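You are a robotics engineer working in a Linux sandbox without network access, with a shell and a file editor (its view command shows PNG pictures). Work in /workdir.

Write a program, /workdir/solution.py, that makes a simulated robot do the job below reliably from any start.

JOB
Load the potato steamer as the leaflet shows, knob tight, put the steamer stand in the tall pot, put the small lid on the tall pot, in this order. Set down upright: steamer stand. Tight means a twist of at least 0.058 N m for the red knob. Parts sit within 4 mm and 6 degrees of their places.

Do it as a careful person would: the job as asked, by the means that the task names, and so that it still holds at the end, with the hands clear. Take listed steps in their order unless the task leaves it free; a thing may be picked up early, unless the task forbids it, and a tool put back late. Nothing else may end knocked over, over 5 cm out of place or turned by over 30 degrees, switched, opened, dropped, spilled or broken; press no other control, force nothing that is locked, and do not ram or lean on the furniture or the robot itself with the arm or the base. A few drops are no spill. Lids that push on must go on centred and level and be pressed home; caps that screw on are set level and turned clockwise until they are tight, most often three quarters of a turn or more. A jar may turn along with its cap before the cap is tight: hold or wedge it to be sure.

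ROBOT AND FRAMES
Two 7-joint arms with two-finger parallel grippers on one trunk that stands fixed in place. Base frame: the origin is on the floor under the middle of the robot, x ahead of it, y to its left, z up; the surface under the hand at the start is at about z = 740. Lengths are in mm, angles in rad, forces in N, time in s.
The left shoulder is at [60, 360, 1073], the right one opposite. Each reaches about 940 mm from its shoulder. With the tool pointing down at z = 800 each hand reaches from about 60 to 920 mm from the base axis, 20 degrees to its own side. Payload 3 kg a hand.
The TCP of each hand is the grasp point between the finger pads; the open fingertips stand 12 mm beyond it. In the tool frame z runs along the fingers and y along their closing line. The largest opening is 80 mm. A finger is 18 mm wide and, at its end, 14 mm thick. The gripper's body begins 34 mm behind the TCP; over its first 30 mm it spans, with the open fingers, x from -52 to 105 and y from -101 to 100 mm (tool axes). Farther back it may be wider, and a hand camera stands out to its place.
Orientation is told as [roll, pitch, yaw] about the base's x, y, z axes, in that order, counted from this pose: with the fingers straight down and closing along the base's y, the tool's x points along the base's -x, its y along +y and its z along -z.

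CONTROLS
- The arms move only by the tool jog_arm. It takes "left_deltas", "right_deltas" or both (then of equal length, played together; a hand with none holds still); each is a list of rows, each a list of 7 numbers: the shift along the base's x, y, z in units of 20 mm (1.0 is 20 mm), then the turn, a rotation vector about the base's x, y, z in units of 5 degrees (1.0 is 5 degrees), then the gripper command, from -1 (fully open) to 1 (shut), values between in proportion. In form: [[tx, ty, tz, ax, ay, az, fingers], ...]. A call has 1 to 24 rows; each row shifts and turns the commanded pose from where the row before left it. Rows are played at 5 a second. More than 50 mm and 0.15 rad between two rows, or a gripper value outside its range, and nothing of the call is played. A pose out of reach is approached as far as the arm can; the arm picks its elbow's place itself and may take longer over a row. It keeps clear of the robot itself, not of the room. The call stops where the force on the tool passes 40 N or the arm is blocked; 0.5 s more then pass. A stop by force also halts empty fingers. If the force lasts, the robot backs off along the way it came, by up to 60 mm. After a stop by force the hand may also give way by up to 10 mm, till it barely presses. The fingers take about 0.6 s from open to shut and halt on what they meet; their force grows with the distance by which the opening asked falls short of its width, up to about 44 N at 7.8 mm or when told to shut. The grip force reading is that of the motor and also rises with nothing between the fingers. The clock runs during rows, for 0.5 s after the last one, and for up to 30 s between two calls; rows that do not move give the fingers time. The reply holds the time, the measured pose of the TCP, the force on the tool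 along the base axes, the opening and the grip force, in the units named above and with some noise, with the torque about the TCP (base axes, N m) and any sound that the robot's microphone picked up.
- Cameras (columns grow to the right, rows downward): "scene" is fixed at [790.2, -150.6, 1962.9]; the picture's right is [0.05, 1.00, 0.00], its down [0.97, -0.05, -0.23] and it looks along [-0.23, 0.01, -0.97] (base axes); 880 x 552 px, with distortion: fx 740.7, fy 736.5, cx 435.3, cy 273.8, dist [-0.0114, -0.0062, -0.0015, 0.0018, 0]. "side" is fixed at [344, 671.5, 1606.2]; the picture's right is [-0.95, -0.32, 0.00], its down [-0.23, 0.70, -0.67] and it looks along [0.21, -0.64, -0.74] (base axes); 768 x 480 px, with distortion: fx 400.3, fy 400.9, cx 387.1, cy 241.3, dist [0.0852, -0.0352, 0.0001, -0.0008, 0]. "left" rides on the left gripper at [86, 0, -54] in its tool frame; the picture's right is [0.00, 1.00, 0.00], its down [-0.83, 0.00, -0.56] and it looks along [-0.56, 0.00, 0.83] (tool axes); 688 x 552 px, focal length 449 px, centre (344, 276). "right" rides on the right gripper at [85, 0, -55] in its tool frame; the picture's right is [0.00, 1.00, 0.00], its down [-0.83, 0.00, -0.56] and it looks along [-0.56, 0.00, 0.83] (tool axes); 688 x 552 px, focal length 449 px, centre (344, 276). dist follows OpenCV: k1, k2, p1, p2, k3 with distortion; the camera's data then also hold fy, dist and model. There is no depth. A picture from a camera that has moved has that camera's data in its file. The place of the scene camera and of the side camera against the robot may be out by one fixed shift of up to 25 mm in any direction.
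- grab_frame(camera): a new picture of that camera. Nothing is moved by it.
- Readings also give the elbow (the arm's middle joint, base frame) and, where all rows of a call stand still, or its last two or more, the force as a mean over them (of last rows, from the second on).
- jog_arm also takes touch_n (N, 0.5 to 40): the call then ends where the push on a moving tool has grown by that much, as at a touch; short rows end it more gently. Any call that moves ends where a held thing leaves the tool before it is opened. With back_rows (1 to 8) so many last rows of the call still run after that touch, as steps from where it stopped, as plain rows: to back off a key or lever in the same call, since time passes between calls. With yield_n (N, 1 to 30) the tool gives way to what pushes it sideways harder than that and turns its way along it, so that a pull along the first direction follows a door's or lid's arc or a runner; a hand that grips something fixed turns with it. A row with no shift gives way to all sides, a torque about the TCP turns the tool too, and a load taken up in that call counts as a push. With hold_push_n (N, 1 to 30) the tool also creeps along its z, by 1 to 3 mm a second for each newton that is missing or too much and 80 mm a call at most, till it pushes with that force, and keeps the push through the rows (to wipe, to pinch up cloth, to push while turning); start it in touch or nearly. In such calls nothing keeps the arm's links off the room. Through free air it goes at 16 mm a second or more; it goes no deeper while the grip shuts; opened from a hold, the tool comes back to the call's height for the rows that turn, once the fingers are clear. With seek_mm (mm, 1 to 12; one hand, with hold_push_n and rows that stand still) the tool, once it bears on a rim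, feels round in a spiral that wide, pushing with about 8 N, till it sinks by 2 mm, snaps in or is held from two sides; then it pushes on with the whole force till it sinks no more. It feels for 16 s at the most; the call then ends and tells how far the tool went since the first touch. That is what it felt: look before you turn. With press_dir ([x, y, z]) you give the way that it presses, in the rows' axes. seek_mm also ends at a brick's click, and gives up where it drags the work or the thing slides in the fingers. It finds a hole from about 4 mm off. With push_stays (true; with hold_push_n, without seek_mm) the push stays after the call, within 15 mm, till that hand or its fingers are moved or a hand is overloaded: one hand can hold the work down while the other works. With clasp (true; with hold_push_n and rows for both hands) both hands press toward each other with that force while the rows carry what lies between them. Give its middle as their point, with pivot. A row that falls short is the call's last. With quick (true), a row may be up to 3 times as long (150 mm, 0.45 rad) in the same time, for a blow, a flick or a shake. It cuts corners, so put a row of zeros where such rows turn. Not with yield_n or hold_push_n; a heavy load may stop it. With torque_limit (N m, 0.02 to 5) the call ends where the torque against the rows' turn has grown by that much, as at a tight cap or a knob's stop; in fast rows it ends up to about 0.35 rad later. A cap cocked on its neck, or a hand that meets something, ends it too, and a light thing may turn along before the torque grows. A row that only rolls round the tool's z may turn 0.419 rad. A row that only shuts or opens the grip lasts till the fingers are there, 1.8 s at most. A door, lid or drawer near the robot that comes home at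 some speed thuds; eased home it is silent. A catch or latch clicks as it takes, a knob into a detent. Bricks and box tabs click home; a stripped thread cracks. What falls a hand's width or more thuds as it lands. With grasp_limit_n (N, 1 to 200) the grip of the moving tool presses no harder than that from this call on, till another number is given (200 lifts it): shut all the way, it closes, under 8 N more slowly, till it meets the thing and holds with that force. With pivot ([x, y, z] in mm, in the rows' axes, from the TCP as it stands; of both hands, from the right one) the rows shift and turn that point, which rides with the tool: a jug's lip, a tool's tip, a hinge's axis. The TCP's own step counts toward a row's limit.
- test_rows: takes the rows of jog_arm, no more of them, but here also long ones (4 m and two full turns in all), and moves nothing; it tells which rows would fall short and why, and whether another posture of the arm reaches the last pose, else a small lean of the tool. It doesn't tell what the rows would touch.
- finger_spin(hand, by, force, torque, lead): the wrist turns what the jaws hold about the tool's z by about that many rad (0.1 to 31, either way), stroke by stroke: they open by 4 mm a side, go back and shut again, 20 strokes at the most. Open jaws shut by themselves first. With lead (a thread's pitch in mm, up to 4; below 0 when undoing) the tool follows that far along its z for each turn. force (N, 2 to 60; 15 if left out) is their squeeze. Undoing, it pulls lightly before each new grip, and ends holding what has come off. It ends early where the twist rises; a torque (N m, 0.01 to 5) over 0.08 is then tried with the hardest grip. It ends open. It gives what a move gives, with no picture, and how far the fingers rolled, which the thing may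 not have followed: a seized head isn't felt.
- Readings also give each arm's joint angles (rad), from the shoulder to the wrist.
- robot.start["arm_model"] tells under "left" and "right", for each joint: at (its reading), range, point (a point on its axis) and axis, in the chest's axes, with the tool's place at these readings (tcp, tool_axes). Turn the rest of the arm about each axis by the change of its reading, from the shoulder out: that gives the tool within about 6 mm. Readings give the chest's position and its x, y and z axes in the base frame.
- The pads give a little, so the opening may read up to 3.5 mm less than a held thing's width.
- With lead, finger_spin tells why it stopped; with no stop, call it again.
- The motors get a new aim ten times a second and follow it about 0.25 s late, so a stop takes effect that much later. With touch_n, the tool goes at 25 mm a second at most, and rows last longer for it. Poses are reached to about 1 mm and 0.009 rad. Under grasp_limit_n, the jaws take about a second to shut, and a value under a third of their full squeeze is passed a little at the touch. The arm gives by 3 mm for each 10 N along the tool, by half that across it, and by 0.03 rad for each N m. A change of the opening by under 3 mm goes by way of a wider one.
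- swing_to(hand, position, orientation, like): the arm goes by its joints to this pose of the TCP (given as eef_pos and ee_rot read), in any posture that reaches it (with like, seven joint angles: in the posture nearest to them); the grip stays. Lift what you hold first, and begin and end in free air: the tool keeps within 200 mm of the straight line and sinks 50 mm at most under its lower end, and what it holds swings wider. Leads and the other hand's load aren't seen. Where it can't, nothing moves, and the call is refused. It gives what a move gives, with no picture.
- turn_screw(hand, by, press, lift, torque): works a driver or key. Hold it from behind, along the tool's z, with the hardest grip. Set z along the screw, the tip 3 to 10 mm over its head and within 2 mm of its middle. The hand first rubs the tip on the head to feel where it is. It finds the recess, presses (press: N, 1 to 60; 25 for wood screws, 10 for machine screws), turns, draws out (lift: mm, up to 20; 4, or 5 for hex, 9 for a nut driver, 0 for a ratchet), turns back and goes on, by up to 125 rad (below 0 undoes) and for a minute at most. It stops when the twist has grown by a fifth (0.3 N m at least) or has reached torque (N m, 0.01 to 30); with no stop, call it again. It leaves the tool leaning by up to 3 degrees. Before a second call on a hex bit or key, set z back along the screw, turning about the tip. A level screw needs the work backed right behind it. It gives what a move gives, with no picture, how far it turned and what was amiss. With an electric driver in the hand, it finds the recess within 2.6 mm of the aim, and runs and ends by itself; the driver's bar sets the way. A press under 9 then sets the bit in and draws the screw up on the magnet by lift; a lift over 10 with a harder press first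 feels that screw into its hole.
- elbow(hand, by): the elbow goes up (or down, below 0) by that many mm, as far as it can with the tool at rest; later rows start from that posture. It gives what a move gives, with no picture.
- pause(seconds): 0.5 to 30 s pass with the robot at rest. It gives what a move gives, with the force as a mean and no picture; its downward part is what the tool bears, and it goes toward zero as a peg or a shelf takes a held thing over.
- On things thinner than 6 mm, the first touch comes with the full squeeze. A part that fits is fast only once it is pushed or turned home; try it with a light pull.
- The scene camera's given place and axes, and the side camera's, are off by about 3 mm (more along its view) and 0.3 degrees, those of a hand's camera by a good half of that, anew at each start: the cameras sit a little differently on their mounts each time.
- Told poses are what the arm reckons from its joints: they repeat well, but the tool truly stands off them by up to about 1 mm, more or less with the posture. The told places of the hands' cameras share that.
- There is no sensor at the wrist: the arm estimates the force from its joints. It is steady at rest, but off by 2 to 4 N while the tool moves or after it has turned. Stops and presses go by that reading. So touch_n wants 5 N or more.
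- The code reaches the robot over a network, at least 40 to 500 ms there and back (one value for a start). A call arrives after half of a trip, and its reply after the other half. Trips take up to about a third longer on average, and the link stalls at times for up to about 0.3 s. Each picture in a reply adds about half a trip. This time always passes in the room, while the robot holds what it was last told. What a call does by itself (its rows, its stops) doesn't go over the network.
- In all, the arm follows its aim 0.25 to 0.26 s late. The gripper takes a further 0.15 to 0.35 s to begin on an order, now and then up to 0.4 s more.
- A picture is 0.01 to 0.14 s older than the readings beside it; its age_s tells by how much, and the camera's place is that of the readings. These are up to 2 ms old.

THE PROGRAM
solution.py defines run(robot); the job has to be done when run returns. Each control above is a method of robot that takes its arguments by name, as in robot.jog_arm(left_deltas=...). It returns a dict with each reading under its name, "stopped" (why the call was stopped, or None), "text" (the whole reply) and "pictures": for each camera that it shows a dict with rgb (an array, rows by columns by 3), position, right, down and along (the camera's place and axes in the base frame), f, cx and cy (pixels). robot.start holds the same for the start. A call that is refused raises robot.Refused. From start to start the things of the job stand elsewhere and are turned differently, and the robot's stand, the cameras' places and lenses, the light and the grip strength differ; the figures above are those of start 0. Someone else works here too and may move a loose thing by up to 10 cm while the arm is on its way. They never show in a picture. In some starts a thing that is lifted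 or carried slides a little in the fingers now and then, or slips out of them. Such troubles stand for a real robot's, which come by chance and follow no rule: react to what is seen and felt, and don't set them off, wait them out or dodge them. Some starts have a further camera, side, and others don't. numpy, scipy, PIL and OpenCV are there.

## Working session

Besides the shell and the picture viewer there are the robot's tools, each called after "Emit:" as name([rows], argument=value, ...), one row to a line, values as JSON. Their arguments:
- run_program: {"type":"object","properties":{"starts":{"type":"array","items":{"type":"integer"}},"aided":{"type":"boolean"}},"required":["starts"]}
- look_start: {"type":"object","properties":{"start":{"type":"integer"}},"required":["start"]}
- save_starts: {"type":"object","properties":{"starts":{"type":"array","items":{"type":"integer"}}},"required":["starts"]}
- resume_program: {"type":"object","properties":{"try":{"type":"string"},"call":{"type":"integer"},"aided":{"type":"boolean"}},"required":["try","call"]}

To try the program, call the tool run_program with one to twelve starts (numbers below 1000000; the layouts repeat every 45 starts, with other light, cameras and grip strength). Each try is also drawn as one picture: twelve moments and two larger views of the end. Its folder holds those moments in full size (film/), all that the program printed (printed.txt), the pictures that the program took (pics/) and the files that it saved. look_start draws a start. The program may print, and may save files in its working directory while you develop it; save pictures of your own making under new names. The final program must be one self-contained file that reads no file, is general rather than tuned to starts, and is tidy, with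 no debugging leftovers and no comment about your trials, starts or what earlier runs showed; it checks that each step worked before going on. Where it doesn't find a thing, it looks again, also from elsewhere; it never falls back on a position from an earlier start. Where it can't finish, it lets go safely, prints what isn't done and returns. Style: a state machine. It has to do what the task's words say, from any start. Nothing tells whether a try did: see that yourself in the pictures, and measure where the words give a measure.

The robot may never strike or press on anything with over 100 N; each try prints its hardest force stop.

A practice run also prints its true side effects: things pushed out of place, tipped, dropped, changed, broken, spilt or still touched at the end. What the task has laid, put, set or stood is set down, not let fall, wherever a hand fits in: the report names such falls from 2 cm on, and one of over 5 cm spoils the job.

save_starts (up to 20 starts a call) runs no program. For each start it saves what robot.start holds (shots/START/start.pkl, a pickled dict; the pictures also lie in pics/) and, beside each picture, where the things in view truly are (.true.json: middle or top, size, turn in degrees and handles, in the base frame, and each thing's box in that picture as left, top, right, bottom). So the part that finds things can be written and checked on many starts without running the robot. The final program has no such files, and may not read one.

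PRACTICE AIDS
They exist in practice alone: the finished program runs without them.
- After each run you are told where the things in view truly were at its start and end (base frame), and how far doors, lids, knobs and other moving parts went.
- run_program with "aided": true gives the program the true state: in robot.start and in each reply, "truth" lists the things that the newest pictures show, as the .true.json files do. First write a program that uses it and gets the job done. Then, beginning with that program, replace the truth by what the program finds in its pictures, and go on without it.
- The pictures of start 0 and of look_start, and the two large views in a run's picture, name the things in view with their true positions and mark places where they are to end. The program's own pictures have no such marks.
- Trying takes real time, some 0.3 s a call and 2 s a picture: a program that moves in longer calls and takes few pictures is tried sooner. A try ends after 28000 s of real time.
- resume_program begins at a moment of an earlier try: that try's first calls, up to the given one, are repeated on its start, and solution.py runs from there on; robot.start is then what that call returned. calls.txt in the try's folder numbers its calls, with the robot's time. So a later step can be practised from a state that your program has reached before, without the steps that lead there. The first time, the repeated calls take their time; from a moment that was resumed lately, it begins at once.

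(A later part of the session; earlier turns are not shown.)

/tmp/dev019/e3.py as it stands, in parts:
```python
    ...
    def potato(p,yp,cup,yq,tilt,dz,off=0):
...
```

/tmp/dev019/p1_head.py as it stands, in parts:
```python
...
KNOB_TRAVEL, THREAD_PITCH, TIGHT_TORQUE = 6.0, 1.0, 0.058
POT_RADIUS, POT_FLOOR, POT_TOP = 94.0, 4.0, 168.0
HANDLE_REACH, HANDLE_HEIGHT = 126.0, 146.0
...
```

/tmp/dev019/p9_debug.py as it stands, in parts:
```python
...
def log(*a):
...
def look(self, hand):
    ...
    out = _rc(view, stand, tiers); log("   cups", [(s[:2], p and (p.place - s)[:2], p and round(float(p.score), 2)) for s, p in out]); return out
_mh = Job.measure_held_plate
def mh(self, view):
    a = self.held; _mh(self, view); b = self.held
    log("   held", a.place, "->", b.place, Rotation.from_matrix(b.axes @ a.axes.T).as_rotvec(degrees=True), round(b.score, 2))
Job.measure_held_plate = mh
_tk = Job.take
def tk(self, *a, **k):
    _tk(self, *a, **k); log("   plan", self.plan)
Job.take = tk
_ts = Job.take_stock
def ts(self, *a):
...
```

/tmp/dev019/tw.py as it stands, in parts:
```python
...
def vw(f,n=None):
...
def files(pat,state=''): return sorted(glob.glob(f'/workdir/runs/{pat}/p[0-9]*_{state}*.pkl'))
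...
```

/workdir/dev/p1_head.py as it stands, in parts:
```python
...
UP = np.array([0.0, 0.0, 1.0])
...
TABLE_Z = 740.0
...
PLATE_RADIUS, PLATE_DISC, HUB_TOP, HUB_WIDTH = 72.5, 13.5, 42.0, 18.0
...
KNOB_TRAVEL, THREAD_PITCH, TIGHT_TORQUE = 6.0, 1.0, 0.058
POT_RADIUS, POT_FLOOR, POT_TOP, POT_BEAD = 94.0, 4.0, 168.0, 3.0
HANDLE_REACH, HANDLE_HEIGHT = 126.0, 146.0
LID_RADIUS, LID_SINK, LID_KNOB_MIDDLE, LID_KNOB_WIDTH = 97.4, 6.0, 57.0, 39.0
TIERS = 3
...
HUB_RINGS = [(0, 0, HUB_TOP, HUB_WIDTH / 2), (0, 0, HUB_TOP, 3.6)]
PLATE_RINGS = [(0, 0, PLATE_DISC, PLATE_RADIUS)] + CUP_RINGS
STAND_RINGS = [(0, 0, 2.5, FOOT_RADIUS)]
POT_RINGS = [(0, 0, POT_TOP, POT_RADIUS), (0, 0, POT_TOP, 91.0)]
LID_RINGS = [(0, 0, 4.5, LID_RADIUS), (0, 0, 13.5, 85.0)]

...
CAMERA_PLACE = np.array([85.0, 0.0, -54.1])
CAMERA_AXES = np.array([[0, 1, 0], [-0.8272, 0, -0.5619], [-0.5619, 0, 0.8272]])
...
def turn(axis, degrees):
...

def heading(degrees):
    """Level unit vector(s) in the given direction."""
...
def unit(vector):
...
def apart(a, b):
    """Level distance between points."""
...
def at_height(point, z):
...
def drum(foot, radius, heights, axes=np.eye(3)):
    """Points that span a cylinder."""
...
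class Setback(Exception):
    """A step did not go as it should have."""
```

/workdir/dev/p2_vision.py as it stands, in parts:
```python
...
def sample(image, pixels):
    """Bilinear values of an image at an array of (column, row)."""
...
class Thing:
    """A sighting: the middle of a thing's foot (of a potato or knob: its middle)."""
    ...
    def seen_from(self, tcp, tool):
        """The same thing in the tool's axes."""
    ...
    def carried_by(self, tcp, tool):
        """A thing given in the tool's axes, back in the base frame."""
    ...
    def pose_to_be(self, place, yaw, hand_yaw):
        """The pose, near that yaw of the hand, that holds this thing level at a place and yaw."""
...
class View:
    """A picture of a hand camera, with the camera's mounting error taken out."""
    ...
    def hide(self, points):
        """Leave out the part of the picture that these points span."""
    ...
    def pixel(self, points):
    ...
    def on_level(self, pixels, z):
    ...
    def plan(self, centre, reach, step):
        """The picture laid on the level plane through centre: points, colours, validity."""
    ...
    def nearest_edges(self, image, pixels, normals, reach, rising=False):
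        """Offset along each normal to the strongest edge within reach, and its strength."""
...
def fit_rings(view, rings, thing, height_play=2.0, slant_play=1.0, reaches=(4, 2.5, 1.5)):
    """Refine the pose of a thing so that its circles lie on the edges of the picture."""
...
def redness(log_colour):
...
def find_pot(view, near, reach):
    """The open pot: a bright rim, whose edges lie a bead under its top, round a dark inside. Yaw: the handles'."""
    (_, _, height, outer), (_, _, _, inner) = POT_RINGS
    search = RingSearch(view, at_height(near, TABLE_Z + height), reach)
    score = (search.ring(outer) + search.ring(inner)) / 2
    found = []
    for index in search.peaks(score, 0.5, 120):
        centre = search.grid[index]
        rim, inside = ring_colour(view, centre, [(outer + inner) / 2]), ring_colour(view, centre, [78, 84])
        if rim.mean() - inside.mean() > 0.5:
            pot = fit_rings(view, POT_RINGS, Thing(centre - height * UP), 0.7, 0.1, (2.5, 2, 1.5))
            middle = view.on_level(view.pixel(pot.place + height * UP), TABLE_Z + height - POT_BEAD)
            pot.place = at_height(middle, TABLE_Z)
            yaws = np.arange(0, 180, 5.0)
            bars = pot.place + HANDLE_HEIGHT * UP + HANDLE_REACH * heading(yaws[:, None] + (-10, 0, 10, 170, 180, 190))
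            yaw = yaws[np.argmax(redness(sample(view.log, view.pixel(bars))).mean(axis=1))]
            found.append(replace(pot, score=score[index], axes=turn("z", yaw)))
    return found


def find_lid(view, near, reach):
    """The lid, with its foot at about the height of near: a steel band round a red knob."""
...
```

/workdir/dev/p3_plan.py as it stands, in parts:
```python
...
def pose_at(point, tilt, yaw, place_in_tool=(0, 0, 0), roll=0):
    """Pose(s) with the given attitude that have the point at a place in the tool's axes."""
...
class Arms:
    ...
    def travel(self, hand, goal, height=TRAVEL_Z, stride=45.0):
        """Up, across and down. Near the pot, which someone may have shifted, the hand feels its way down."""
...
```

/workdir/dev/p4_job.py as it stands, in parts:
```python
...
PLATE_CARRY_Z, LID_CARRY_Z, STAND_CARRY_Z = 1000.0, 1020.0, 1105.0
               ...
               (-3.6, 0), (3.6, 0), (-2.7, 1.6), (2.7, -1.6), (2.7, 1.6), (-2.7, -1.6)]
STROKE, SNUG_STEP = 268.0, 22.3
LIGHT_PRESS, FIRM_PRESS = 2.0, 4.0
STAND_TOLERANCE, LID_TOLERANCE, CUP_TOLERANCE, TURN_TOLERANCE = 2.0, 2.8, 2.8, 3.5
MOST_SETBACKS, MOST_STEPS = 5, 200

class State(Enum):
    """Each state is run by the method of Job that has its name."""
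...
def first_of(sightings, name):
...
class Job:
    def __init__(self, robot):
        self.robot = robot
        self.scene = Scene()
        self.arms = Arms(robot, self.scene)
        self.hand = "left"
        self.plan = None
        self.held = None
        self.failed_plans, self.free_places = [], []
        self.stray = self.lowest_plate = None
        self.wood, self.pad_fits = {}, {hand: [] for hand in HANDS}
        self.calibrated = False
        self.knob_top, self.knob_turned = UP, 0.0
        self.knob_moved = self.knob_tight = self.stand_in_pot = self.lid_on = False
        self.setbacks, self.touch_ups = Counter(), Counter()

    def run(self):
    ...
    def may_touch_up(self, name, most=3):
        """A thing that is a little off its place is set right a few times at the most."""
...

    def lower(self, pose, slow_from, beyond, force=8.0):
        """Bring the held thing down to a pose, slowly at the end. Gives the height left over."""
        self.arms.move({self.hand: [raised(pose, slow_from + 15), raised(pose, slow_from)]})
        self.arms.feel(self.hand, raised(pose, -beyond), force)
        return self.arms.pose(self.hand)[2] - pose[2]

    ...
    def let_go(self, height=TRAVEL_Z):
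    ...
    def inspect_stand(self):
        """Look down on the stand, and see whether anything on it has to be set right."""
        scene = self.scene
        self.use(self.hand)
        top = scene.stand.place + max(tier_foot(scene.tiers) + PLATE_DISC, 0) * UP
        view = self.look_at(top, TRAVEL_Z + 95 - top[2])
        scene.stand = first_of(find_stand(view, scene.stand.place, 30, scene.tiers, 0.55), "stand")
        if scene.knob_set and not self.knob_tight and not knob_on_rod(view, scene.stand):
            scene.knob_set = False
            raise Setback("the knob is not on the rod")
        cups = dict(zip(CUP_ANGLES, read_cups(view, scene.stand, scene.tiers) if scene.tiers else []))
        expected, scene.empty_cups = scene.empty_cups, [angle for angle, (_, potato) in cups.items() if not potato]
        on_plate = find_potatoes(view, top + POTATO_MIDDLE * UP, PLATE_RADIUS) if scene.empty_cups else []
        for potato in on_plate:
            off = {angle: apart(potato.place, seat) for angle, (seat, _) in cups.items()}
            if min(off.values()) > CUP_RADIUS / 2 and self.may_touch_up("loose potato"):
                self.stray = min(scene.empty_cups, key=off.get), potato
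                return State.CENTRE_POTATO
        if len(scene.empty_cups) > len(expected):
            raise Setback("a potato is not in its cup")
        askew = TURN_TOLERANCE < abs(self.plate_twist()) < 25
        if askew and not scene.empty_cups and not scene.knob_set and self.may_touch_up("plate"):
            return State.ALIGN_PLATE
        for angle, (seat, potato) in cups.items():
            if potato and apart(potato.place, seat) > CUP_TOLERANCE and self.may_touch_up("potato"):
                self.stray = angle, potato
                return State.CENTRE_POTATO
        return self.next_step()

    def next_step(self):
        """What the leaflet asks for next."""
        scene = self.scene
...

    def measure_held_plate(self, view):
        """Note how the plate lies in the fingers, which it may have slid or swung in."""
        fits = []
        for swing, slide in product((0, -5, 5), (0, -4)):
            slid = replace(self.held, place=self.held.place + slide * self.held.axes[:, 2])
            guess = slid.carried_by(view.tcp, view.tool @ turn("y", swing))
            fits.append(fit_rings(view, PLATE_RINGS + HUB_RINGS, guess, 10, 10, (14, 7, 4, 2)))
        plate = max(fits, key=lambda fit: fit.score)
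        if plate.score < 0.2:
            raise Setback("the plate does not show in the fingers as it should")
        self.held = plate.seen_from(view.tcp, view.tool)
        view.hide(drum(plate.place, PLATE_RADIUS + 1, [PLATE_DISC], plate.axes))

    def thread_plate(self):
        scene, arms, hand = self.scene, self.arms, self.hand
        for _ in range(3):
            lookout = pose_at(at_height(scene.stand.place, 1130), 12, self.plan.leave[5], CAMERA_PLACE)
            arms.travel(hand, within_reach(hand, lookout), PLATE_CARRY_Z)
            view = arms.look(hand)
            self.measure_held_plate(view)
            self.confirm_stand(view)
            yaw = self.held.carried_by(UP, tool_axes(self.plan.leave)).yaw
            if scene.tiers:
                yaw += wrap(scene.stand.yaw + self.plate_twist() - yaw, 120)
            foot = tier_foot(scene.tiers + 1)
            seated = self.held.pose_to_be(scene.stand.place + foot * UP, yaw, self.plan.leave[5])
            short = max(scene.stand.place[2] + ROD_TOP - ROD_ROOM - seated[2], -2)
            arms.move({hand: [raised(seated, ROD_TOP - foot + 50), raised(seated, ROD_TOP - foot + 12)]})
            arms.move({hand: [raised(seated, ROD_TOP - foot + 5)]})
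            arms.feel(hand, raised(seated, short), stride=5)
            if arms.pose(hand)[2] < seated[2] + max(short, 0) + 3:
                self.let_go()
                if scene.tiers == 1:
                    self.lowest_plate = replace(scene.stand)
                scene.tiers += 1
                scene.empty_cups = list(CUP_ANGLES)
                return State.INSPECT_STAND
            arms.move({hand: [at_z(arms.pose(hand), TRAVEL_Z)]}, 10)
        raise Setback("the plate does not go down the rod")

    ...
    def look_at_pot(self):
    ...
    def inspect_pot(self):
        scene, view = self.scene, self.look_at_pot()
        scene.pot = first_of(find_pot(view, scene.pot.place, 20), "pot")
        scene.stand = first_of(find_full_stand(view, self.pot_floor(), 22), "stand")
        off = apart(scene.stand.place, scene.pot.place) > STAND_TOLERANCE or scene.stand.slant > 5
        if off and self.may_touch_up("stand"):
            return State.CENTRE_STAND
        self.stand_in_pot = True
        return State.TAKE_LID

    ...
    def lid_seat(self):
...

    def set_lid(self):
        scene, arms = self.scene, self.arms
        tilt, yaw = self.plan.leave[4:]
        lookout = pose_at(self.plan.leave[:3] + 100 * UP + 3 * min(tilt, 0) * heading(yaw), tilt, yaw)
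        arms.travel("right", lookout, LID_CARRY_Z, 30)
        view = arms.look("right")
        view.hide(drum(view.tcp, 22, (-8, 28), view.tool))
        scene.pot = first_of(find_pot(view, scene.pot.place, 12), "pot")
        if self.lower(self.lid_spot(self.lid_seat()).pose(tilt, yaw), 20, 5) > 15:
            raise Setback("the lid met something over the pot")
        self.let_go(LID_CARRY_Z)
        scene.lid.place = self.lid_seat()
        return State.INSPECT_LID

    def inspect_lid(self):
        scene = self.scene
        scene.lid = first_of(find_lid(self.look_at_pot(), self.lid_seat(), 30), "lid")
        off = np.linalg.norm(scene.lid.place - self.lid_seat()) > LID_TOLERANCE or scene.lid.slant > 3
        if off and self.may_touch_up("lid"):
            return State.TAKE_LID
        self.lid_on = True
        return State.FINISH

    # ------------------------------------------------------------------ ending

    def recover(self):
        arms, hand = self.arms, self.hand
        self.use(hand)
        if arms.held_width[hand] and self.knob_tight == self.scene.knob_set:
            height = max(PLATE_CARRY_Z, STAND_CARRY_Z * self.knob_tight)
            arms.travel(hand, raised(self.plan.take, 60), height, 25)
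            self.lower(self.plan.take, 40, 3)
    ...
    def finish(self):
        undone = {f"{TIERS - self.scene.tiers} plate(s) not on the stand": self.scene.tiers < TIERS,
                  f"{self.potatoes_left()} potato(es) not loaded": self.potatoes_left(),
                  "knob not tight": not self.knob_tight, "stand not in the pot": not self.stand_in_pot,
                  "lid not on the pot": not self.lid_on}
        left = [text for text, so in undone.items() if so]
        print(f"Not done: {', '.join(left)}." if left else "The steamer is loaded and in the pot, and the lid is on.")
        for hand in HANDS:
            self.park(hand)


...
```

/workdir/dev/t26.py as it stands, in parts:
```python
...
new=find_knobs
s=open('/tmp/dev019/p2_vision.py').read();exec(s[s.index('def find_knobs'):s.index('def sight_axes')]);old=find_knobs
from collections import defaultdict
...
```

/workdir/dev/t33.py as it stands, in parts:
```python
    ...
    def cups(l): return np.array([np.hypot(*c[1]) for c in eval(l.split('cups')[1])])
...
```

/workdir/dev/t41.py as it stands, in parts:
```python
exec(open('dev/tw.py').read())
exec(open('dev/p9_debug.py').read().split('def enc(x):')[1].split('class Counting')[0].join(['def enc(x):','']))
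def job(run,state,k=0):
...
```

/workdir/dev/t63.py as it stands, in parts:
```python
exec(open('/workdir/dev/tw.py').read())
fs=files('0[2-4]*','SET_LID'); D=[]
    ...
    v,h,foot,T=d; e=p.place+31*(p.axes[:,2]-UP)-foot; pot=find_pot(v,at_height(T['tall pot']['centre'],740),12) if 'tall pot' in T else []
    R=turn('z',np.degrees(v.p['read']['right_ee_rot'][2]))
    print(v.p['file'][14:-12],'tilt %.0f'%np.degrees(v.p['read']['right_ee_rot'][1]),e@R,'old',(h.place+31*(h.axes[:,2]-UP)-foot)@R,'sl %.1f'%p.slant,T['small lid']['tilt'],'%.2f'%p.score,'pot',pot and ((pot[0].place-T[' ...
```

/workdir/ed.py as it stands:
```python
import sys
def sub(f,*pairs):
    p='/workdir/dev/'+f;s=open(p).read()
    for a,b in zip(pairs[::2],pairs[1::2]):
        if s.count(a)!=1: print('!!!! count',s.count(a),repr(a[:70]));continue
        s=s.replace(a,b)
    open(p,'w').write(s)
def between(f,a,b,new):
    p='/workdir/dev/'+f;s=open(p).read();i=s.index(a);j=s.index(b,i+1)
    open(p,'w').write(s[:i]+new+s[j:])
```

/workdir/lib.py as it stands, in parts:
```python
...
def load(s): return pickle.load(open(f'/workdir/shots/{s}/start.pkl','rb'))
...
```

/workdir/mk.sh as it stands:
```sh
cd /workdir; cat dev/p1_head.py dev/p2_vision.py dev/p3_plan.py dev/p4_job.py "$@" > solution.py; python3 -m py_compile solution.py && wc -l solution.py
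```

```bash
cd /workdir; cat > dev/t66.py <<'E'
exec(open('/workdir/dev/t63.py').read().split('rings=np')[0])
from scipy.sparse import lil_matrix
ang=np.arange(0,360,4.)
def bundle(D,rings,mid,tiltplay,reaches,tube=False,posplay=.6):
    rings=np.array(rings,float); K=len(rings); X=np.zeros((len(D),5))
    def pr(i,x,z,r,a=ang):
        v,foot=D[i]; Rm=Rotation.from_rotvec([*x[3:],0],degrees=True).as_matrix()
        P=foot+mid*UP+x[:3]+(r*heading(a)+(z-mid)*UP)@Rm.T
        return v.pixel(P),v.focal/np.linalg.norm(P-v.eye,axis=1)
    for reach in reaches:
        obs=[]
        for i,(v,_) in enumerate(D):
            for k,(z,r,t) in enumerate(rings):
                px,sc=pr(i,X[i],z,r); n=unit(pr(i,X[i],z,r,ang+.1)[0]-px)[:,::-1]*(1,-1)
                px=px-n*(t*sc)[:,None]
                o,s=v.nearest_edges(v.log,px,n,reach); w=(sample(v.free,px)>.99)*s/(s+.1); obs.append((i,k,px,n,o,w))
        def res_i(i,x,rg):
            out=[]
            for _,k,px,n,o,w in obs[i*K:i*K+K]:
                p,sc=pr(i,x,*rg[k,:2]); m=((p-px)*n).sum(1)-rg[k,2]*sc-o
                out.append(.3*w*m/(1+(2*m/reach)**2)**.4)
            return np.r_[np.concatenate(out),x[:3]/posplay,x[3:]/tiltplay]
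        for gn in range(6):
            N=3*K+5*len(D); H=np.zeros((N,N)); g=np.zeros(N); cost=0
            for i in range(len(D)):
                p0=np.r_[rings.ravel(),X[i]]; f=lambda p:res_i(i,p[-5:],p[:-5].reshape(K,3)); r0=f(p0); cost+=r0@r0
                J=np.stack([(f(p0+1e-3*e)-r0)/1e-3 for e in np.eye(len(p0))],1); ix=np.r_[0:3*K,3*K+5*i:3*K+5*i+5]
                H[np.ix_(ix,ix)]+=J.T@J; g[ix]+=J.T@r0
            if not tube: H[np.arange(2,3*K,3),np.arange(2,3*K,3)]+=1e9
            d=-np.linalg.solve(H+np.eye(N)*.5,g)*.7; rings+=d[:3*K].reshape(K,3); X+=d[3*K:].reshape(-1,5)
        print(reach,round(cost),rings.ravel(),X.mean(0),X.std(0))
    return rings,X
if __name__=='__main__':
  DD=[(d[0],d[2]) for d in D if d[3]['small lid']['tilt']<2]
  for tube in (0,1):
    bundle(DD,[(6.5,97.4,0),(0,87,0),(13.5,85,0)],31,.7,(6,5,4,3,3,2.5),tube)
E
python dev/t66.py
cat > dev/t67.py <<'E'
__name__='x'
exec(open('/workdir/dev/t66.py').read())
P=[]
for st in ('SET_LID','INSPECT_POT'):
  for f in files('0[2-4]*',st):
    v=vw(f); T={t['name']:t for t in v.p['truth']}
    if 'tall pot' not in T: continue
    if st=='SET_LID': v.hide(drum(v.tcp, 22, (-8, 28), v.tool))
    P.append((v,at_height(T['tall pot']['centre'],740)))
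print(len(P))
for tube in (0,1): bundle(P,[(167,94,0),(167,91,0)],168,.1,(2.5,2,2,1.5,1.5,1.5),tube)
E
python dev/t67.py
```

```text
6 781 [ 8.27 96.13 -0.   -0.56 86.68  0.   12.78 85.27 -0.  ] [-0.02 -0.01  0.    0.04  0.03] [0.23 0.3  0.4  0.3  0.19]
5 498 [ 8.57 95.96  0.   -0.3  86.43  0.   12.71 85.29 -0.  ] [-0.01 -0.01  0.    0.04  0.04] [0.25 0.33 0.44 0.33 0.25]
4 368 [ 8.6  95.94  0.   -0.05 86.25  0.   12.76 85.28 -0.  ] [-0.    0.    0.    0.03  0.05] [0.24 0.32 0.44 0.32 0.27]
3 260 [ 8.6  95.94  0.    0.15 86.13  0.   12.88 85.26 -0.  ] [0.01 0.01 0.   0.02 0.05] [0.24 0.31 0.41 0.31 0.27]
3 252 [ 8.59 95.94  0.    0.21 86.09  0.   12.92 85.25 -0.  ] [0.01 0.01 0.   0.02 0.05] [0.24 0.32 0.41 0.31 0.27]
2.5 203 [ 8.57 95.95  0.    0.23 86.08 -0.   12.97 85.26 -0.  ] [0.01 0.01 0.   0.01 0.04] [0.24 0.31 0.39 0.31 0.27]
6 778 [ 8.43 96.25 -0.27 -0.94 86.14  0.88 12.89 85.42 -0.25] [-0.02 -0.01  0.    0.03  0.04] [0.23 0.3  0.4  0.3  0.19]
5 496 [ 8.23 95.64  0.66 -0.6  86.01  0.69 12.93 85.6  -0.53] [-0.01  0.    0.    0.04  0.05] [0.26 0.33 0.45 0.33 0.25]
4 364 [ 8.09 95.45  1.   -0.08 86.23  0.06 13.   85.67 -0.63] [-0.01  0.    0.    0.03  0.05] [0.26 0.33 0.44 0.32 0.27]
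3 257 [ 8.01 95.4   1.11  0.41 86.52 -0.63 13.1  85.68 -0.65] [0.   0.01 0.   0.02 0.04] [0.26 0.32 0.41 0.31 0.28]
3 244 [ 8.   95.4   1.12  0.56 86.63 -0.86 13.13 85.67 -0.64] [0.   0.01 0.   0.02 0.04] [0.26 0.32 0.41 0.31 0.28]
2.5 198 [ 7.95 95.39  1.17  0.61 86.67 -0.94 13.17 85.63 -0.59] [0.01 0.01 0.   0.02 0.03] [0.25 0.31 0.39 0.31 0.28]
112
2.5 850 [166.54  94.35  -0.   165.65  91.38  -0.  ] [-0.17  0.01 -0.    0.    0.  ] [0.34 0.27 0.26 0.01 0.01]
2 542 [166.3   94.63  -0.   164.96  91.62  -0.  ] [-0.19  0.03 -0.    0.    0.  ] [0.4  0.34 0.29 0.01 0.01]
2 521 [166.08  94.79  -0.   164.65  91.75  -0.  ] [-0.2   0.04  0.    0.    0.  ] [0.44 0.38 0.31 0.01 0.01]
1.5 373 [166.02  94.84  -0.   164.5   91.8   -0.  ] [-0.16  0.04  0.    0.    0.  ] [0.38 0.33 0.24 0.01 0.01]
1.5 356 [165.98  94.86  -0.   164.45  91.82  -0.  ] [-0.15  0.04  0.    0.    0.  ] [0.37 0.32 0.24 0.01 0.01]
1.5 354 [165.96  94.87  -0.   164.42  91.84  -0.  ] [-0.15  0.04  0.    0.    0.  ] [0.36 0.31 0.24 0.01 0.01]
2.5 760 [168.05  96.67  -3.04 168.04  94.89  -4.62] [-0.11  0.05  0.   -0.    0.  ] [0.35 0.3  0.23 0.01 0.01]
2 481 [168.55  97.65  -4.1  168.37  96.12  -6.05] [-0.13  0.06  0.    0.    0.  ] [0.45 0.39 0.25 0.01 0.01]
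2 480 [168.7   97.97  -4.42 168.48  96.49  -6.48] [-0.15  0.05  0.    0.    0.  ] [0.5  0.43 0.26 0.01 0.01]
1.5 357 [168.7   97.96  -4.39 168.46  96.61  -6.6 ] [-0.13  0.05  0.    0.    0.  ] [0.43 0.37 0.21 0.01 0.01]
1.5 340 [168.71  97.94  -4.36 168.48  96.64  -6.64] [-0.12  0.05  0.    0.    0.  ] [0.42 0.36 0.21 0.01 0.01]
1.5 336 [168.71  97.94  -4.36 168.5   96.66  -6.67] [-0.12  0.05  0.    0.    0.  ] [0.41 0.35 0.21 0.01 0.01]
```

```bash
cd /workdir; cat > dev/t68.py <<'E'
__name__='x'
exec(open('/workdir/dev/t66.py').read())
DD=[(vw(d[0].p['file']),d[2]) for d in D if d[3]['small lid']['tilt']<2]
best=[]
for z in np.arange(26,44,.5):
  for r in np.arange(14,20,.25):
    s=0
    for v,foot in DD[::2]+DD[-5:]:
        red=v.sightings.setdefault('r',None)
        if red is None: red=v.sightings['r']=np.clip(redness(v.log),0,1).astype(np.float32)
        az=np.degrees(np.arctan2(*(v.eye-foot)[1::-1]))+np.arange(-90,91,10)
        px=v.pixel(foot+z*UP+r*heading(az)); n=unit(v.pixel(foot+z*UP+(r+1)*heading(az))-px)
        s+=(sample(red,px-2*n)-sample(red,px+2*n)).mean()
    best.append((s,z,r))
print(sorted(best)[-5:])
z,r=sorted(best)[-1][1:]
bundle(DD,[(8.6,95.95,0),(.2,86.1,0),(13,85.25,0),(z,r,0)],31,.7,(5,4,3,2.5),0)
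E
python dev/t68.py
```

```text
[(np.float32(13.546052), np.float64(29.0), np.float64(18.25)), (np.float32(14.416704), np.float64(28.5), np.float64(17.75)), (np.float32(14.457964), np.float64(28.5), np.float64(17.5)), (np.float32(14.524202), np.float64(29.0), np.float64(17.75)), (np.float32(14.683929), np.float64(29.0), np.float64(18.0))]
5 1038 [ 8.66 95.91  0.    0.08 86.19 -0.   12.74 85.25 -0.   28.79 17.87  0.  ] [-0.04  0.03 -0.   -0.01  0.01] [0.35 0.38 0.41 0.34 0.25]
4 710 [ 8.77 95.84  0.    0.2  86.1  -0.   12.76 85.22 -0.   28.71 17.86  0.  ] [-0.05  0.03 -0.   -0.    0.03] [0.38 0.41 0.47 0.39 0.31]
3 484 [ 8.8  95.82  0.    0.36 86.01 -0.   12.82 85.21 -0.   28.69 17.86  0.  ] [-0.05  0.03 -0.   -0.01  0.05] [0.38 0.41 0.46 0.39 0.32]
2.5 376 [ 8.8  95.82  0.    0.43 85.97 -0.   12.91 85.2  -0.   28.69 17.85  0.  ] [-0.04  0.02  0.   -0.    0.05] [0.37 0.39 0.45 0.38 0.32]
```

```bash
cd /workdir; python - <<'E'
from ed import *
sub('p1_head.py',"POT_RADIUS, POT_FLOOR, POT_TOP, POT_BEAD = 94.0, 4.0, 168.0, 3.0","POT_RADIUS, POT_FLOOR, POT_TOP = 94.0, 4.0, 168.0",
"POT_RINGS = [(0, 0, POT_TOP, POT_RADIUS), (0, 0, POT_TOP, 91.0)]","POT_RINGS = [(0, 0, 166.0, 94.9), (0, 0, 164.5, 91.8)]",
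"LID_RINGS = [(0, 0, 4.5, LID_RADIUS), (0, 0, 13.5, 85.0)]","LID_RINGS = [(0, 0, 8.6, 96.0), (0, 0, 13.0, 85.2)]\nHELD_LID_RINGS = LID_RINGS + [(0, 0, 0.2, 86.1), (0, 0, 28.8, 17.9)]",
"97.4, 6.0, 57.0, 39.0","97.0, 7.0, 57.0, 39.0")
sub('p2_vision.py','''a bright rim, whose edges lie a bead under its top, round a dark inside. Yaw: the handles'."""''','''a bright rim round a dark inside. Its yaw is that of its handles."""''',
"""            middle = view.on_level(view.pixel(pot.place + height * UP), TABLE_Z + height - POT_BEAD)
            pot.place = at_height(middle, TABLE_Z)
""","""            pot.place = at_height(view.on_level(view.pixel(pot.place + height * UP), TABLE_Z + height), TABLE_Z)
""")
E
cat > dev/t69.py <<'E'
exec(open('/workdir/dev/tw.py').read())
E=[]
for f in files('0[2-4]*','SET_LID'):
    view=v=vw(f); T={t['name']:t for t in v.p['truth']}
    if 'small lid' not in T: continue
    held=Thing(*v.p['held'][:1],axes=v.p['held'][1]); foot=np.array(T['small lid']['centre'])-31*UP
    lid=held.carried_by(v.tcp,v.tool)
    v.hide(drum(lid.place,22,(46,64),lid.axes))
    fits=[]; t=time.process_time()
    for swing, slide in product((0, -5, 5), (0, -4)):
        slid = replace(held, place=held.place + slide * held.axes[:, 2])
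        guess = slid.carried_by(view.tcp, view.tool @ turn("y", swing))
        fits.append(fit_rings(view, HELD_LID_RINGS, guess, 10, 10, (14, 7, 4, 2)))
    p=max(fits,key=lambda f:f.score); t=time.process_time()-t
    v.hide(drum(v.tcp, 22, (-8, 28), v.tool))
    e=p.place+31*(p.axes[:,2]-UP)-foot; pot=find_pot(v,at_height(T['tall pot']['centre'],740),12) if 'tall pot' in T else []
    R=turn('z',np.degrees(v.p['read']['right_ee_rot'][2]))
    pe=pot and (pot[0].place-T['tall pot']['centre'])
    print(v.p['file'][14:-12],'tilt %.0f'%np.degrees(v.p['read']['right_ee_rot'][1]),(e@R).round(1),'sl %.1f'%p.slant,T['small lid']['tilt'],'%.2f'%p.score,sum(f.score>p.score-.05 for f in fits),'pot',pot and (pe@R)[:2].round(1),pot and 'rel %.1f'%apart(pe,e),'%.1fs'%t)
E
python dev/t69.py
```

```text
025_start20/p087 tilt 0 [-0.1  0.1 -0.2] sl 0.8 1 0.68 4 pot [0.  0.7] rel 0.6 0.8s
026_start136/p088 tilt 10 [-0.3  0.9  0.3] sl 0.9 0 0.69 3 pot [0.7 0.2] rel 1.2 0.8s
026_start185/p084 tilt -10 [ 0.1 -0.7  0.2] sl 0.7 0 0.63 3 pot [ 0.8 -1.2] rel 0.9 0.9s
026_start231/p077 tilt 10 [-0.   0.1 -0.1] sl 2.0 2 0.77 1 pot [0.8 0.6] rel 0.9 0.9s
026_start279/p089 tilt 10 [-0.6  0.3 -0.6] sl 0.9 0 0.71 3 pot [1.  0.1] rel 1.6 0.7s
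026_start325/p083 tilt -0 [0.2 0.  1.4] sl 1.3 1 0.65 3 pot [1.1 0.7] rel 1.1 0.7s
026_start381/p087 tilt 10 [ 0.  -0.1 -0.1] sl 0.0 0 0.72 2 pot [ 0.3 -0.5] rel 0.5 0.8s
026_start427/p084 tilt -0 [ 0.2 -0.7  0.5] sl 0.7 1 0.64 2 pot [-0.2 -1.2] rel 0.6 0.7s
026_start473/p087 tilt 0 [-0.2 -0.1  0.5] sl 0.0 0 0.70 4 pot [-0.5  0.1] rel 0.4 0.5s
026_start519/p076 tilt 10 [ 0.1 -0.6 -0.4] sl 0.5 1 0.73 3 pot [ 1.1 -0.2] rel 1.1 0.6s
026_start565/p080 tilt -10 [-0.4 -0.2  0.1] sl 0.5 0 0.56 3 pot [-1.7  0.4] rel 1.4 0.6s
026_start611/p093 tilt -0 [-0.6  0.5 -1. ] sl 0.8 0 0.71 4 pot [-0.9  0.6] rel 0.3 0.5s
026_start658/p074 tilt 10 [-0.2 -0.4  0.3] sl 1.0 1 0.73 2 pot [ 1.2 -0.1] rel 1.4 0.8s
028_start1043/p129 tilt -10 [-0.1 -0.3  0.4] sl 0.3 0 0.68 4 pot [1.3 0.4] rel 1.6 0.5s
028_start1091/p139 tilt 0 [-0.1  0.4 -0.3] sl 0.7 0 0.73 3 pot [1.1 1.1] rel 1.4 0.6s
028_start1183/p115 tilt 10 [-1.1 -0.7  0.1] sl 0.4 1 0.70 3 pot [0.4 0.8] rel 2.2 0.6s
028_start1244/p122 tilt -0 [-0.2  0.4  1.6] sl 0.0 0 0.70 4 pot [ 0.  -1.1] rel 1.4 0.6s
028_start900/p117 tilt 10 [-0.4 -0.9  0.7] sl 4.4 4 0.69 2 pot [-0.6 -0.5] rel 0.5 0.6s
029_start1244/p115 tilt -10 [0.2 0.2 0.9] sl 0.7 1 0.58 4 pot [ 0.4 -1. ] rel 1.2 0.6s
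032_start1137/p132 tilt 10 [-0.5 -0.2 -0.1] sl 0.0 0 0.69 4 pot [0.4 0.1] rel 0.9 0.6s
032_start1402/p164 tilt -10 [ 0.8 -0.1  0.7] sl 1.9 2 0.66 2 pot [0.1 0.5] rel 1.0 0.7s
032_start1402/p167 tilt 20 [-0.1  0.7  0.3] sl 0.4 0 0.72 2 pot [-1.3  0.7] rel 1.1 0.7s
032_start1545/p122 tilt 0 [-0.3  0.3  0.3] sl 0.0 0 0.65 3 pot [0.8 0.2] rel 1.1 0.6s
032_start947/p121 tilt 10 [-0.3  0.5  0. ] sl 1.1 1 0.76 3 pot [0.8 0.4] rel 1.1 0.7s
034_start1626/p098 tilt 10 [-0.4 -0.5 -0.7] sl 0.5 0 0.70 2 pot [-0.2 -1.3] rel 0.8 0.7s
034_start1726/p073 tilt 0 [ 0.7 -0.5  0.2] sl 0.0 0 0.69 4 pot [ 0.9 -0. ] rel 0.5 0.5s
034_start1772/p088 tilt 0 [ 0.1  0.7 -0.7] sl 0.3 0 0.66 3 pot [0.8 1. ] rel 0.8 0.5s
034_start1864/p085 tilt 0 [ 0.2 -0.  -0.1] sl 0.5 0 0.72 3 pot [-0.4  0.2] rel 0.7 0.5s
034_start1910/p075 tilt 0 [ 0.1 -0.4 -0.6] sl 0.0 0 0.67 4 pot [-0.6 -0.1] rel 0.7 0.5s
034_start1956/p090 tilt 10 [-0.7  0.1  0.7] sl 0.0 0 0.75 3 pot [ 0.9 -0.4] rel 1.7 0.6s
034_start2002/p095 tilt 0 [ 0.7 -0.8  0.8] sl 0.7 0 0.65 3 pot [ 0.2 -0.7] rel 0.5 0.6s
034_start2049/p082 tilt 10 [-0.7  0.2  0.1] sl 0.8 1 0.71 2 pot [ 0.8 -0.1] rel 1.5 0.7s
036_start1680/p116 tilt 0 [-0.2 -0.3 -1. ] sl 0.6 0 0.68 2 pot [-0.9  0.2] rel 0.9 0.6s
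036_start2251/p088 tilt 10 [-0.6  0.6 -0.4] sl 0.3 0 0.67 4 pot [-0.2  0.9] rel 0.6 0.6s
036_start2299/p090 tilt 10 [-0.1  0.5 -0.9] sl 0.8 0 0.68 4 pot [ 0.3 -0.8] rel 1.3 0.4s
036_start2395/p103 tilt 0 [ 0.2  0.7 -0.1] sl 0.5 0 0.72 1 pot [0.4 0.5] rel 0.3 0.5s
036_start2498/p093 tilt 0 [-0.3 -0.2 -0.4] sl 0.2 0 0.66 3 pot [-0.8 -0.2] rel 0.5 0.4s
039_start2750/p140 tilt 0 [0.2 0.3 0.2] sl 0.6 0 0.68 3 pot [-0.4 -0.1] rel 0.8 0.7s
039_start2798/p142 tilt -10 [ 0.3  0.  -0.3] sl 0.3 0 0.65 3 pot [0.8 0.9] rel 1.0 0.4s
039_start2847/p107 tilt 10 [ 0.4  0.9 -0.5] sl 0.2 0 0.68 4 pot [1.7 0.7] rel 1.3 0.5s
039_start2895/p144 tilt 0 [-0.4  0.2 -0.2] sl 2.3 2 0.70 3 pot [1.3 0.7] rel 1.7 0.5s
039_start2943/p110 tilt 10 [-0.9  0.3 -0.3] sl 0.2 0 0.70 4 pot [0.5 0.2] rel 1.4 0.5s
043_start40/p102 tilt -10 [ 0.5 -0.2  0.1] sl 0.0 0 0.65 4 pot [-0.3  0.1] rel 0.8 0.5s
043_start41/p089 tilt -20 [ 1.4  0.3 -0.1] sl 0.8 1 0.51 4 pot [] [] 0.5s
043_start41/p099 tilt -20 [ 0.3 -0.4 -0.3] sl 0.9 1 0.47 3 pot [-1.5 -0.8] rel 1.8 0.4s
043_start41/p102 tilt -0 [ 0.1 -0.7  0.3] sl 0.7 0 0.70 4 pot [-1.7 -0.7] rel 1.8 0.5s
043_start86/p099 tilt -20 [ 0.4  0.3 -0.4] sl 0.8 0 0.54 4 pot [0.3 0.5] rel 0.3 0.5s
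044_start131/p092 tilt -32 [ 0.5 -0.1  0.3] sl 2.1 1 0.42 2 pot [-0.2  0.3] rel 0.9 0.6s
044_start131/p095 tilt -32 [0.8 0.  0.2] sl 5.0 3 0.37 2 pot [-2.4  0.4] rel 3.2 0.8s
044_start131/p098 tilt -32 [-0.2 -0.8 -0.4] sl 4.6 3 0.35 4 pot [-0.9  0.1] rel 1.1 0.6s
044_start131/p101 tilt -32 [ 1.   0.1 -0.2] sl 1.2 0 0.43 3 pot [-2.   0.6] rel 3.0 0.6s
044_start176/p134 tilt -32 [ 2.2  0.8 -1.3] sl 1.6 0 0.41 2 pot [-0.3  0.9] rel 2.4 0.7s
044_start176/p137 tilt -32 [-12.8  -0.1  -0.3] sl 2.6 3 0.31 5 pot [-1.2  1.1] rel 11.7 0.8s
044_start176/p140 tilt -32 [ 2.3 -0.5 -4.9] sl 2.2 3 0.30 5 pot [-1.   1.2] rel 3.7 0.8s
044_start176/p143 tilt -32 [ 2.1  0.4 -0.9] sl 5.0 3 0.39 4 pot [-1.   1.2] rel 3.2 0.5s
044_start85/p089 tilt -10 [ 0.4 -0.5  0.1] sl 0.0 0 0.69 4 pot [0.3 0.8] rel 1.3 0.3s
```

```bash
cd /workdir; cat > dev/t70.py <<'E'
exec(open('/workdir/dev/tw.py').read())
for st in ('INSPECT_LID','TAKE_LID'):
  E=[]
  for f in files('0[2-4]*',st):
    v=vw(f); T={t['name']:t for t in v.p['truth']}
    if 'small lid' not in T: continue
    foot=np.array(T['small lid']['centre'])-31*UP
    near=at_height(T['tall pot']['centre'],901) if st=='INSPECT_LID' else foot+(2,-2,0)
    L=find_lid(v,near,30)
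    if not L: print(f,'none',foot,v.tcp); continue
    p=L[0]; R=turn('z',np.degrees(v.p['read']['right_ee_rot'][2])); e=(p.place+31*(p.axes[:,2]-UP)-foot)@R; E.append(np.r_[e,p.slant,p.score])
    if abs(e).max()>1.6 or T['small lid']['tilt']: print(f[14:],'tilt %.0f'%np.degrees(v.p['read']['right_ee_rot'][1]),e,(p.place-near),'%.1f'%p.slant,T['small lid']['tilt'],'%.2f'%p.score)
  print(st,len(E),np.median(E,0),np.std(E,0),np.min(E,0))
def pv(f,gap=29):
    j=json.load(open(f[:-3]+'json')); j['rgb']=cv2.imread(f)[...,::-1].copy()
    ax=np.array([j[k] for k in('right','down','along')]); tool=ax.T@CAMERA_AXES
    return View(j,np.array(j['position'])-tool@CAMERA_PLACE,gap,np.zeros(6))
d='/workdir/runs/046_start4595/pics/'
pot=find_pot(pv(d+'502_right.png',46),np.array([689,-404,740.]),20)[0]; l=find_lid(pv(d+'520_right.png',62),at_height(pot.place,901),30)[0]; print(pot.place,l.place,l.slant)
E
python dev/t70.py
```

```text
026_start325/p084_INSPECT_LID.pkl tilt 20 [0.36 0.96 1.74] [-0.82  1.1   1.74] 0.4 0 0.84
026_start473/p088_INSPECT_LID.pkl tilt 30 [-1.1  -0.11  1.61] [-2.37 -0.07  1.61] 0.5 0 0.87
044_start131/p093_INSPECT_LID.pkl tilt 10 [-0.6   0.33 -0.7 ] [-2.19  6.89  4.35] 3.1 3 0.74
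044_start131/p096_INSPECT_LID.pkl tilt 10 [-0.13  2.66 -4.39] [-2.41  5.02  0.68] 3.9 3 0.73
044_start176/p135_INSPECT_LID.pkl tilt -10 [ 1.2   0.3  -5.04] [-2.11  4.41 -0.04] 0.6 3 0.75
044_start176/p138_INSPECT_LID.pkl tilt -10 [ 1.41  0.36 -5.63] [-1.8   4.49 -0.63] 0.5 3 0.74
044_start176/p141_INSPECT_LID.pkl tilt -10 [ 1.31  0.06 -5.26] [-2.09  4.21 -0.25] 0.8 3 0.74
INSPECT_LID 55 [-0.13 -0.08  0.49  0.51  0.85] [0.76 0.65 1.55 0.63 0.04] [-1.6  -1.28 -5.63  0.03  0.73]
026_start325/p082_TAKE_LID.pkl tilt -0 [0.96 0.74 1.68] [-1.07  2.85  1.68] 0.2 0 0.83
028_start1244/p112_TAKE_LID.pkl tilt -10 [-0.73 -1.16  2.02] [-1.19  0.72  2.02] 0.4 0 0.84
028_start1244/p121_TAKE_LID.pkl tilt -0 [0.11 0.04 1.93] [-2.33  1.87  1.94] 0.9 0 0.84
028_start900/p116_TAKE_LID.pkl tilt 10 [-0.01 -0.68  0.45] [-4.52  1.44  0.55] 4.6 4 0.73
/workdir/runs/028_start947/p148_TAKE_LID.pkl none [ 648. -148.  740.] [ 430.2 -430.6 1091.8]
028_start947/p158_TAKE_LID.pkl tilt 10 [ 1.25 -1.71  0.26] [0.07 1.43 0.26] 0.6 0 0.77
028_start947/p159_TAKE_LID.pkl tilt 30 [ 0.73 -1.7   0.26] [-0.56  0.87  0.26] 0.1 0 0.41
028_start947/p168_TAKE_LID.pkl tilt 0 [ 1.5 -1.7  1.6] [-0.46  0.6   1.61] 0.6 0 0.80
028_start947/p179_TAKE_LID.pkl tilt 30 [ 1.   -1.84  0.22] [-0.26  0.95  0.22] 0.1 0 0.42
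029_start1244/p114_TAKE_LID.pkl tilt -10 [-0.54 -1.34  2.15] [-0.95  0.76  2.15] 0.5 0 0.85
034_start1956/p089_TAKE_LID.pkl tilt 10 [1.16 0.17 1.94] [-0.95  2.36  1.94] 0.4 0 0.85
/workdir/runs/039_start2992/p142_TAKE_LID.pkl none [ 748. -302.  803.] [ 683.9 -452.5 1092.8]
/workdir/runs/039_start2992/p143_TAKE_LID.pkl none [ 748. -302.  803.] [ 662.  -452.4 1157. ]
043_start41/p088_TAKE_LID.pkl tilt -20 [-1.83 -0.63  0.88] [-3.81  1.11  0.88] 0.2 0 0.70
043_start41/p098_TAKE_LID.pkl tilt -20 [-2.39 -0.97  0.4 ] [-3.41 -0.33  0.4 ] 0.4 0 0.73
044_start131/p094_TAKE_LID.pkl tilt -32 [-4.62  2.09 -0.3 ] [-2.76  6.99 -0.3 ] 0.5 3 0.42
044_start131/p097_TAKE_LID.pkl tilt -32 [-3.99  2.74 -0.5 ] [-1.84  6.79 -0.5 ] 0.4 3 0.40
044_start131/p100_TAKE_LID.pkl tilt -32 [ 1.63 -0.5  -0.11] [-1.41  0.64 -0.1 ] 0.7 0 0.44
044_start176/p136_TAKE_LID.pkl tilt -32 [-4.43  1.39  0.74] [-4.07  6.55  0.74] 0.7 3 0.44
044_start176/p139_TAKE_LID.pkl tilt -32 [-4.98  1.59  0.77] [-4.23  7.05  0.77] 0.6 3 0.43
044_start176/p142_TAKE_LID.pkl tilt -32 [-3.78  8.93 -0.25] [ 2.8  10.86 -0.25] 0.8 3 0.42
TAKE_LID 86 [ 0.34 -0.14  0.73  0.46  0.85] [1.35 1.27 0.53 0.5  0.14] [-4.98 -1.84 -0.5   0.07  0.4 ]
[ 689.38 -403.73  740.  ] [ 691.35 -400.24  901.78] 2.911648606479712
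```

```bash
cd /workdir; python - <<'E'
from ed import *
between('p4_job.py','    def measure_held_plate','    def thread_plate','')
sub('p4_job.py','''    def lower(self, pose,''','''    def measure_held(self, view, name, rings):
        """Note how the held thing lies in the fingers, which it may have slid or swung in. Gives its sighting."""
        fits = []
        for swing, slide in product((0, -5, 5), (0, -4)):
            slid = replace(self.held, place=self.held.place + slide * self.held.axes[:, 2])
            guess = slid.carried_by(view.tcp, view.tool @ turn("y", swing))
            fits.append(fit_rings(view, rings, guess, 10, 10, (14, 7, 4, 2)))
        thing = max(fits, key=lambda fit: fit.score)
        if thing.score < 0.2:
            raise Setback(f"the {name} does not show in the fingers as it should")
        self.held = thing.seen_from(view.tcp, view.tool)
        return thing

    def lower(self, pose,''',
'''            self.measure_held_plate(view)
''','''            plate = self.measure_held(view, "plate", PLATE_RINGS + HUB_RINGS)
            view.hide(drum(plate.place, PLATE_RADIUS + 1, [PLATE_DISC], plate.axes))
''',
'''STROKE, SNUG_STEP''','''LID_SEARCH = [(0, 0), (0, 0), (2.8, 0), (-2.8, 0), (1.4, 2.4), (1.4, -2.4), (-1.4, 2.4), (-1.4, -2.4)]
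STROKE, SNUG_STEP''',
'''STAND_TOLERANCE, LID_TOLERANCE, CUP_TOLERANCE, TURN_TOLERANCE = 2.0, 2.8, 2.8, 3.5
''','''PLACE_LIMIT, STAND_TOLERANCE, LID_TOLERANCE, CUP_TOLERANCE = 4.0, 2.0, 3.3, 2.8
TURN_LIMIT, TURN_TOLERANCE = 6.0, 3.5
''',
'''        self.setbacks, self.touch_ups = Counter(), Counter()
''','''        self.setbacks, self.touch_ups, self.flaws = Counter(), Counter(), {}
''',
'''                self.stray = angle, potato
                return State.CENTRE_POTATO
        return self.next_step()
''','''                self.stray = angle, potato
                return State.CENTRE_POTATO
        self.flaws[f"a potato on plate {scene.tiers} not in the middle of its cup"] = any(
            potato and apart(potato.place, seat) > PLACE_LIMIT for seat, potato in cups.values())
        return self.next_step()
''',
'''        off = apart(scene.stand.place, scene.pot.place) > STAND_TOLERANCE or scene.stand.slant > 5
        if off and self.may_touch_up("stand"):
            return State.CENTRE_STAND
''','''        off, leaning = apart(scene.stand.place, scene.pot.place), scene.stand.slant > 5
        if (off > STAND_TOLERANCE or leaning) and self.may_touch_up("stand"):
            return State.CENTRE_STAND
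        self.flaws["stand not upright in the middle of the pot"] = off > PLACE_LIMIT or leaning
''',
'''                  "lid not on the pot": not self.lid_on}''','''                  "lid not seated on the pot": not self.lid_on, **self.flaws}''',
'TURN_LIMIT, TURN_TOLERANCE = 6.0, 3.5','TURN_TOLERANCE = 3.5')
between('p4_job.py','    def set_lid','    # ------------------------------------------------------------------ ending','''    def set_lid(self):
        """Set the lid down level. While it stops short, on the rim, look again and try a little aside."""
        scene, arms = self.scene, self.arms
        tilt, yaw = self.plan.leave[4:]
        lookout = pose_at(self.plan.leave[:3] + 100 * UP + 3 * min(tilt, 0) * heading(yaw), tilt, yaw)
        for aside in LID_SEARCH:
            arms.travel("right", lookout, LID_CARRY_Z, 30)
            view = arms.look("right")
            view.hide(drum(view.tcp, LID_KNOB_WIDTH / 2 + 2.5, (-14, 4)))
            lid = self.measure_held(view, "lid", HELD_LID_RINGS)
            view.hide(drum(view.tcp, LID_KNOB_WIDTH / 2, (-32, 0)))
            scene.pot = first_of(find_pot(view, scene.pot.place, 12), "pot")
            seated = self.held.pose_to_be(self.lid_seat() + turn("z", yaw) @ (*aside, 0), lid.yaw, yaw)
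            short = self.lower(seated, 20, 5)
            if short > 15:
                raise Setback("the lid met something over the pot")
            if short < 2:
                self.let_go(LID_CARRY_Z)
                scene.lid.place = self.lid_seat()
                return State.INSPECT_LID
        raise Setback("the lid does not sink into the pot")

    def inspect_lid(self):
        scene = self.scene
        scene.lid = first_of(find_lid(self.look_at_pot(), self.lid_seat(), 30), "lid")
        self.lid_on = np.linalg.norm(scene.lid.place - self.lid_seat()) < LID_TOLERANCE and scene.lid.slant < 2.5
        return State.TAKE_LID if not self.lid_on and self.may_touch_up("lid") else State.FINISH

''')
between('p9_debug.py','_mh = Job','_tk = Job','''_mh = Job.measure_held
def mh(self, *p):
    a = self.held; r = _mh(self, *p); b = self.held
    log("   held", a.place, "->", b.place, Rotation.from_matrix(b.axes @ a.axes.T).as_rotvec(degrees=True), round(b.score, 2)); return r
Job.measure_held = mh
_lw = Job.lower
def lw(self, *p):
    r = _lw(self, *p); log("   short", round(r, 1), p[0]); return r
Job.lower = lw
''')
E
sh mk.sh dev/p9_debug.py; ls dev | tr '\n' ' '; grep -l RESUME dev/*.py *.py *.sh; cat rs.py dev/rs.py 2>/dev/null | cut -c1-250
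```

```text
1956 solution.py
base.py cal1.py cal2.py chk.py e1.py e2.py e3.py e4.py e5.py e6.py p1_head.py p2_vision.py p3_plan.py p4_job.py p9_debug.py p9_resume.py sb.py t1.py t10.py t11.py t12.py t13.py t14.py t2.py t20.py t21.py t22.py t23.py t24.py t25.py t26.py t3.py t30.py t31.py t32.py t33.py t34.py t35.py t36.py t37.py t38.py t4.py t40.py t41.py t42.py t43.py t44.py t45.py t46.py t47.py t48.py t49.py t5.py t50.py t51.py t52.py t6.py t60.py t61.py t62.py t63.py t64.py t65.py t66.py t67.py t68.py t69.py t7.py t70.py t8.py t9.py tv.py tw.py x1.py x10.py x2.py x20.py x3.py x4.py x5.py x6.py x7.py x8.py x9.py dev/p9_debug.py
dev/p9_resume.py
resume.py
solution.py
```

```bash
cd /workdir; python - <<'E'
from ed import *
sub('p4_job.py','product((0, -5, 5), (0, -4))','product((0, -5, 5), (0, -4, -8))')
E
cat resume.py | cut -c1-250; ls runs/0[2-4]*/states.pkl | wc -l; python resume.py 044_start176 | tail -14
```

```text
# resume.py run[,run...] STATE k [extra files] : build solution.py that resumes at the k-th entry of STATE
import sys,pickle,base64,os
A=[]
for r in sys.argv[1].split(','):
    S=[b for b in pickle.load(open(f'/workdir/runs/{r}/states.pkl','rb')) if pickle.loads(b)['state']==sys.argv[2]][int(sys.argv[3])]
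    s=pickle.loads(S);print(r,'call',s['calls'],'t',s['t']);A.append(base64.b64encode(S))
open('/workdir/dev/p9_resume.py','w').write(f"""import base64
_run0=run
def run(robot):
    global RESUME
    RESUME=min((pickle.loads(base64.b64decode(a)) for a in {A!r}),key=lambda s:abs(s['t']-robot.start['t']))
    _run0(robot)
""")
os.system('sh /workdir/mk.sh dev/p9_debug.py dev/p9_resume.py '+' '.join(sys.argv[4:]))
70Traceback (most recent call last):
  File "/workdir/resume.py", line 5, in <module>
    S=[b for b in pickle.load(open(f'/workdir/runs/{r}/states.pkl','rb')) if pickle.loads(b)['state']==sys.argv[2]][int(sys.argv[3])]
                                                                                                       ~~~~~~~~^^^
IndexError: list index out of range
```

```bash
cd /workdir; python resume.py 044_start176,044_start131,043_start86 TAKE_LID 0
```

```text
1962 solution.py
044_start176 call 710 t 1345.5
044_start131 call 547 t 1056.7
043_start86 call 521 t 1115.1
```

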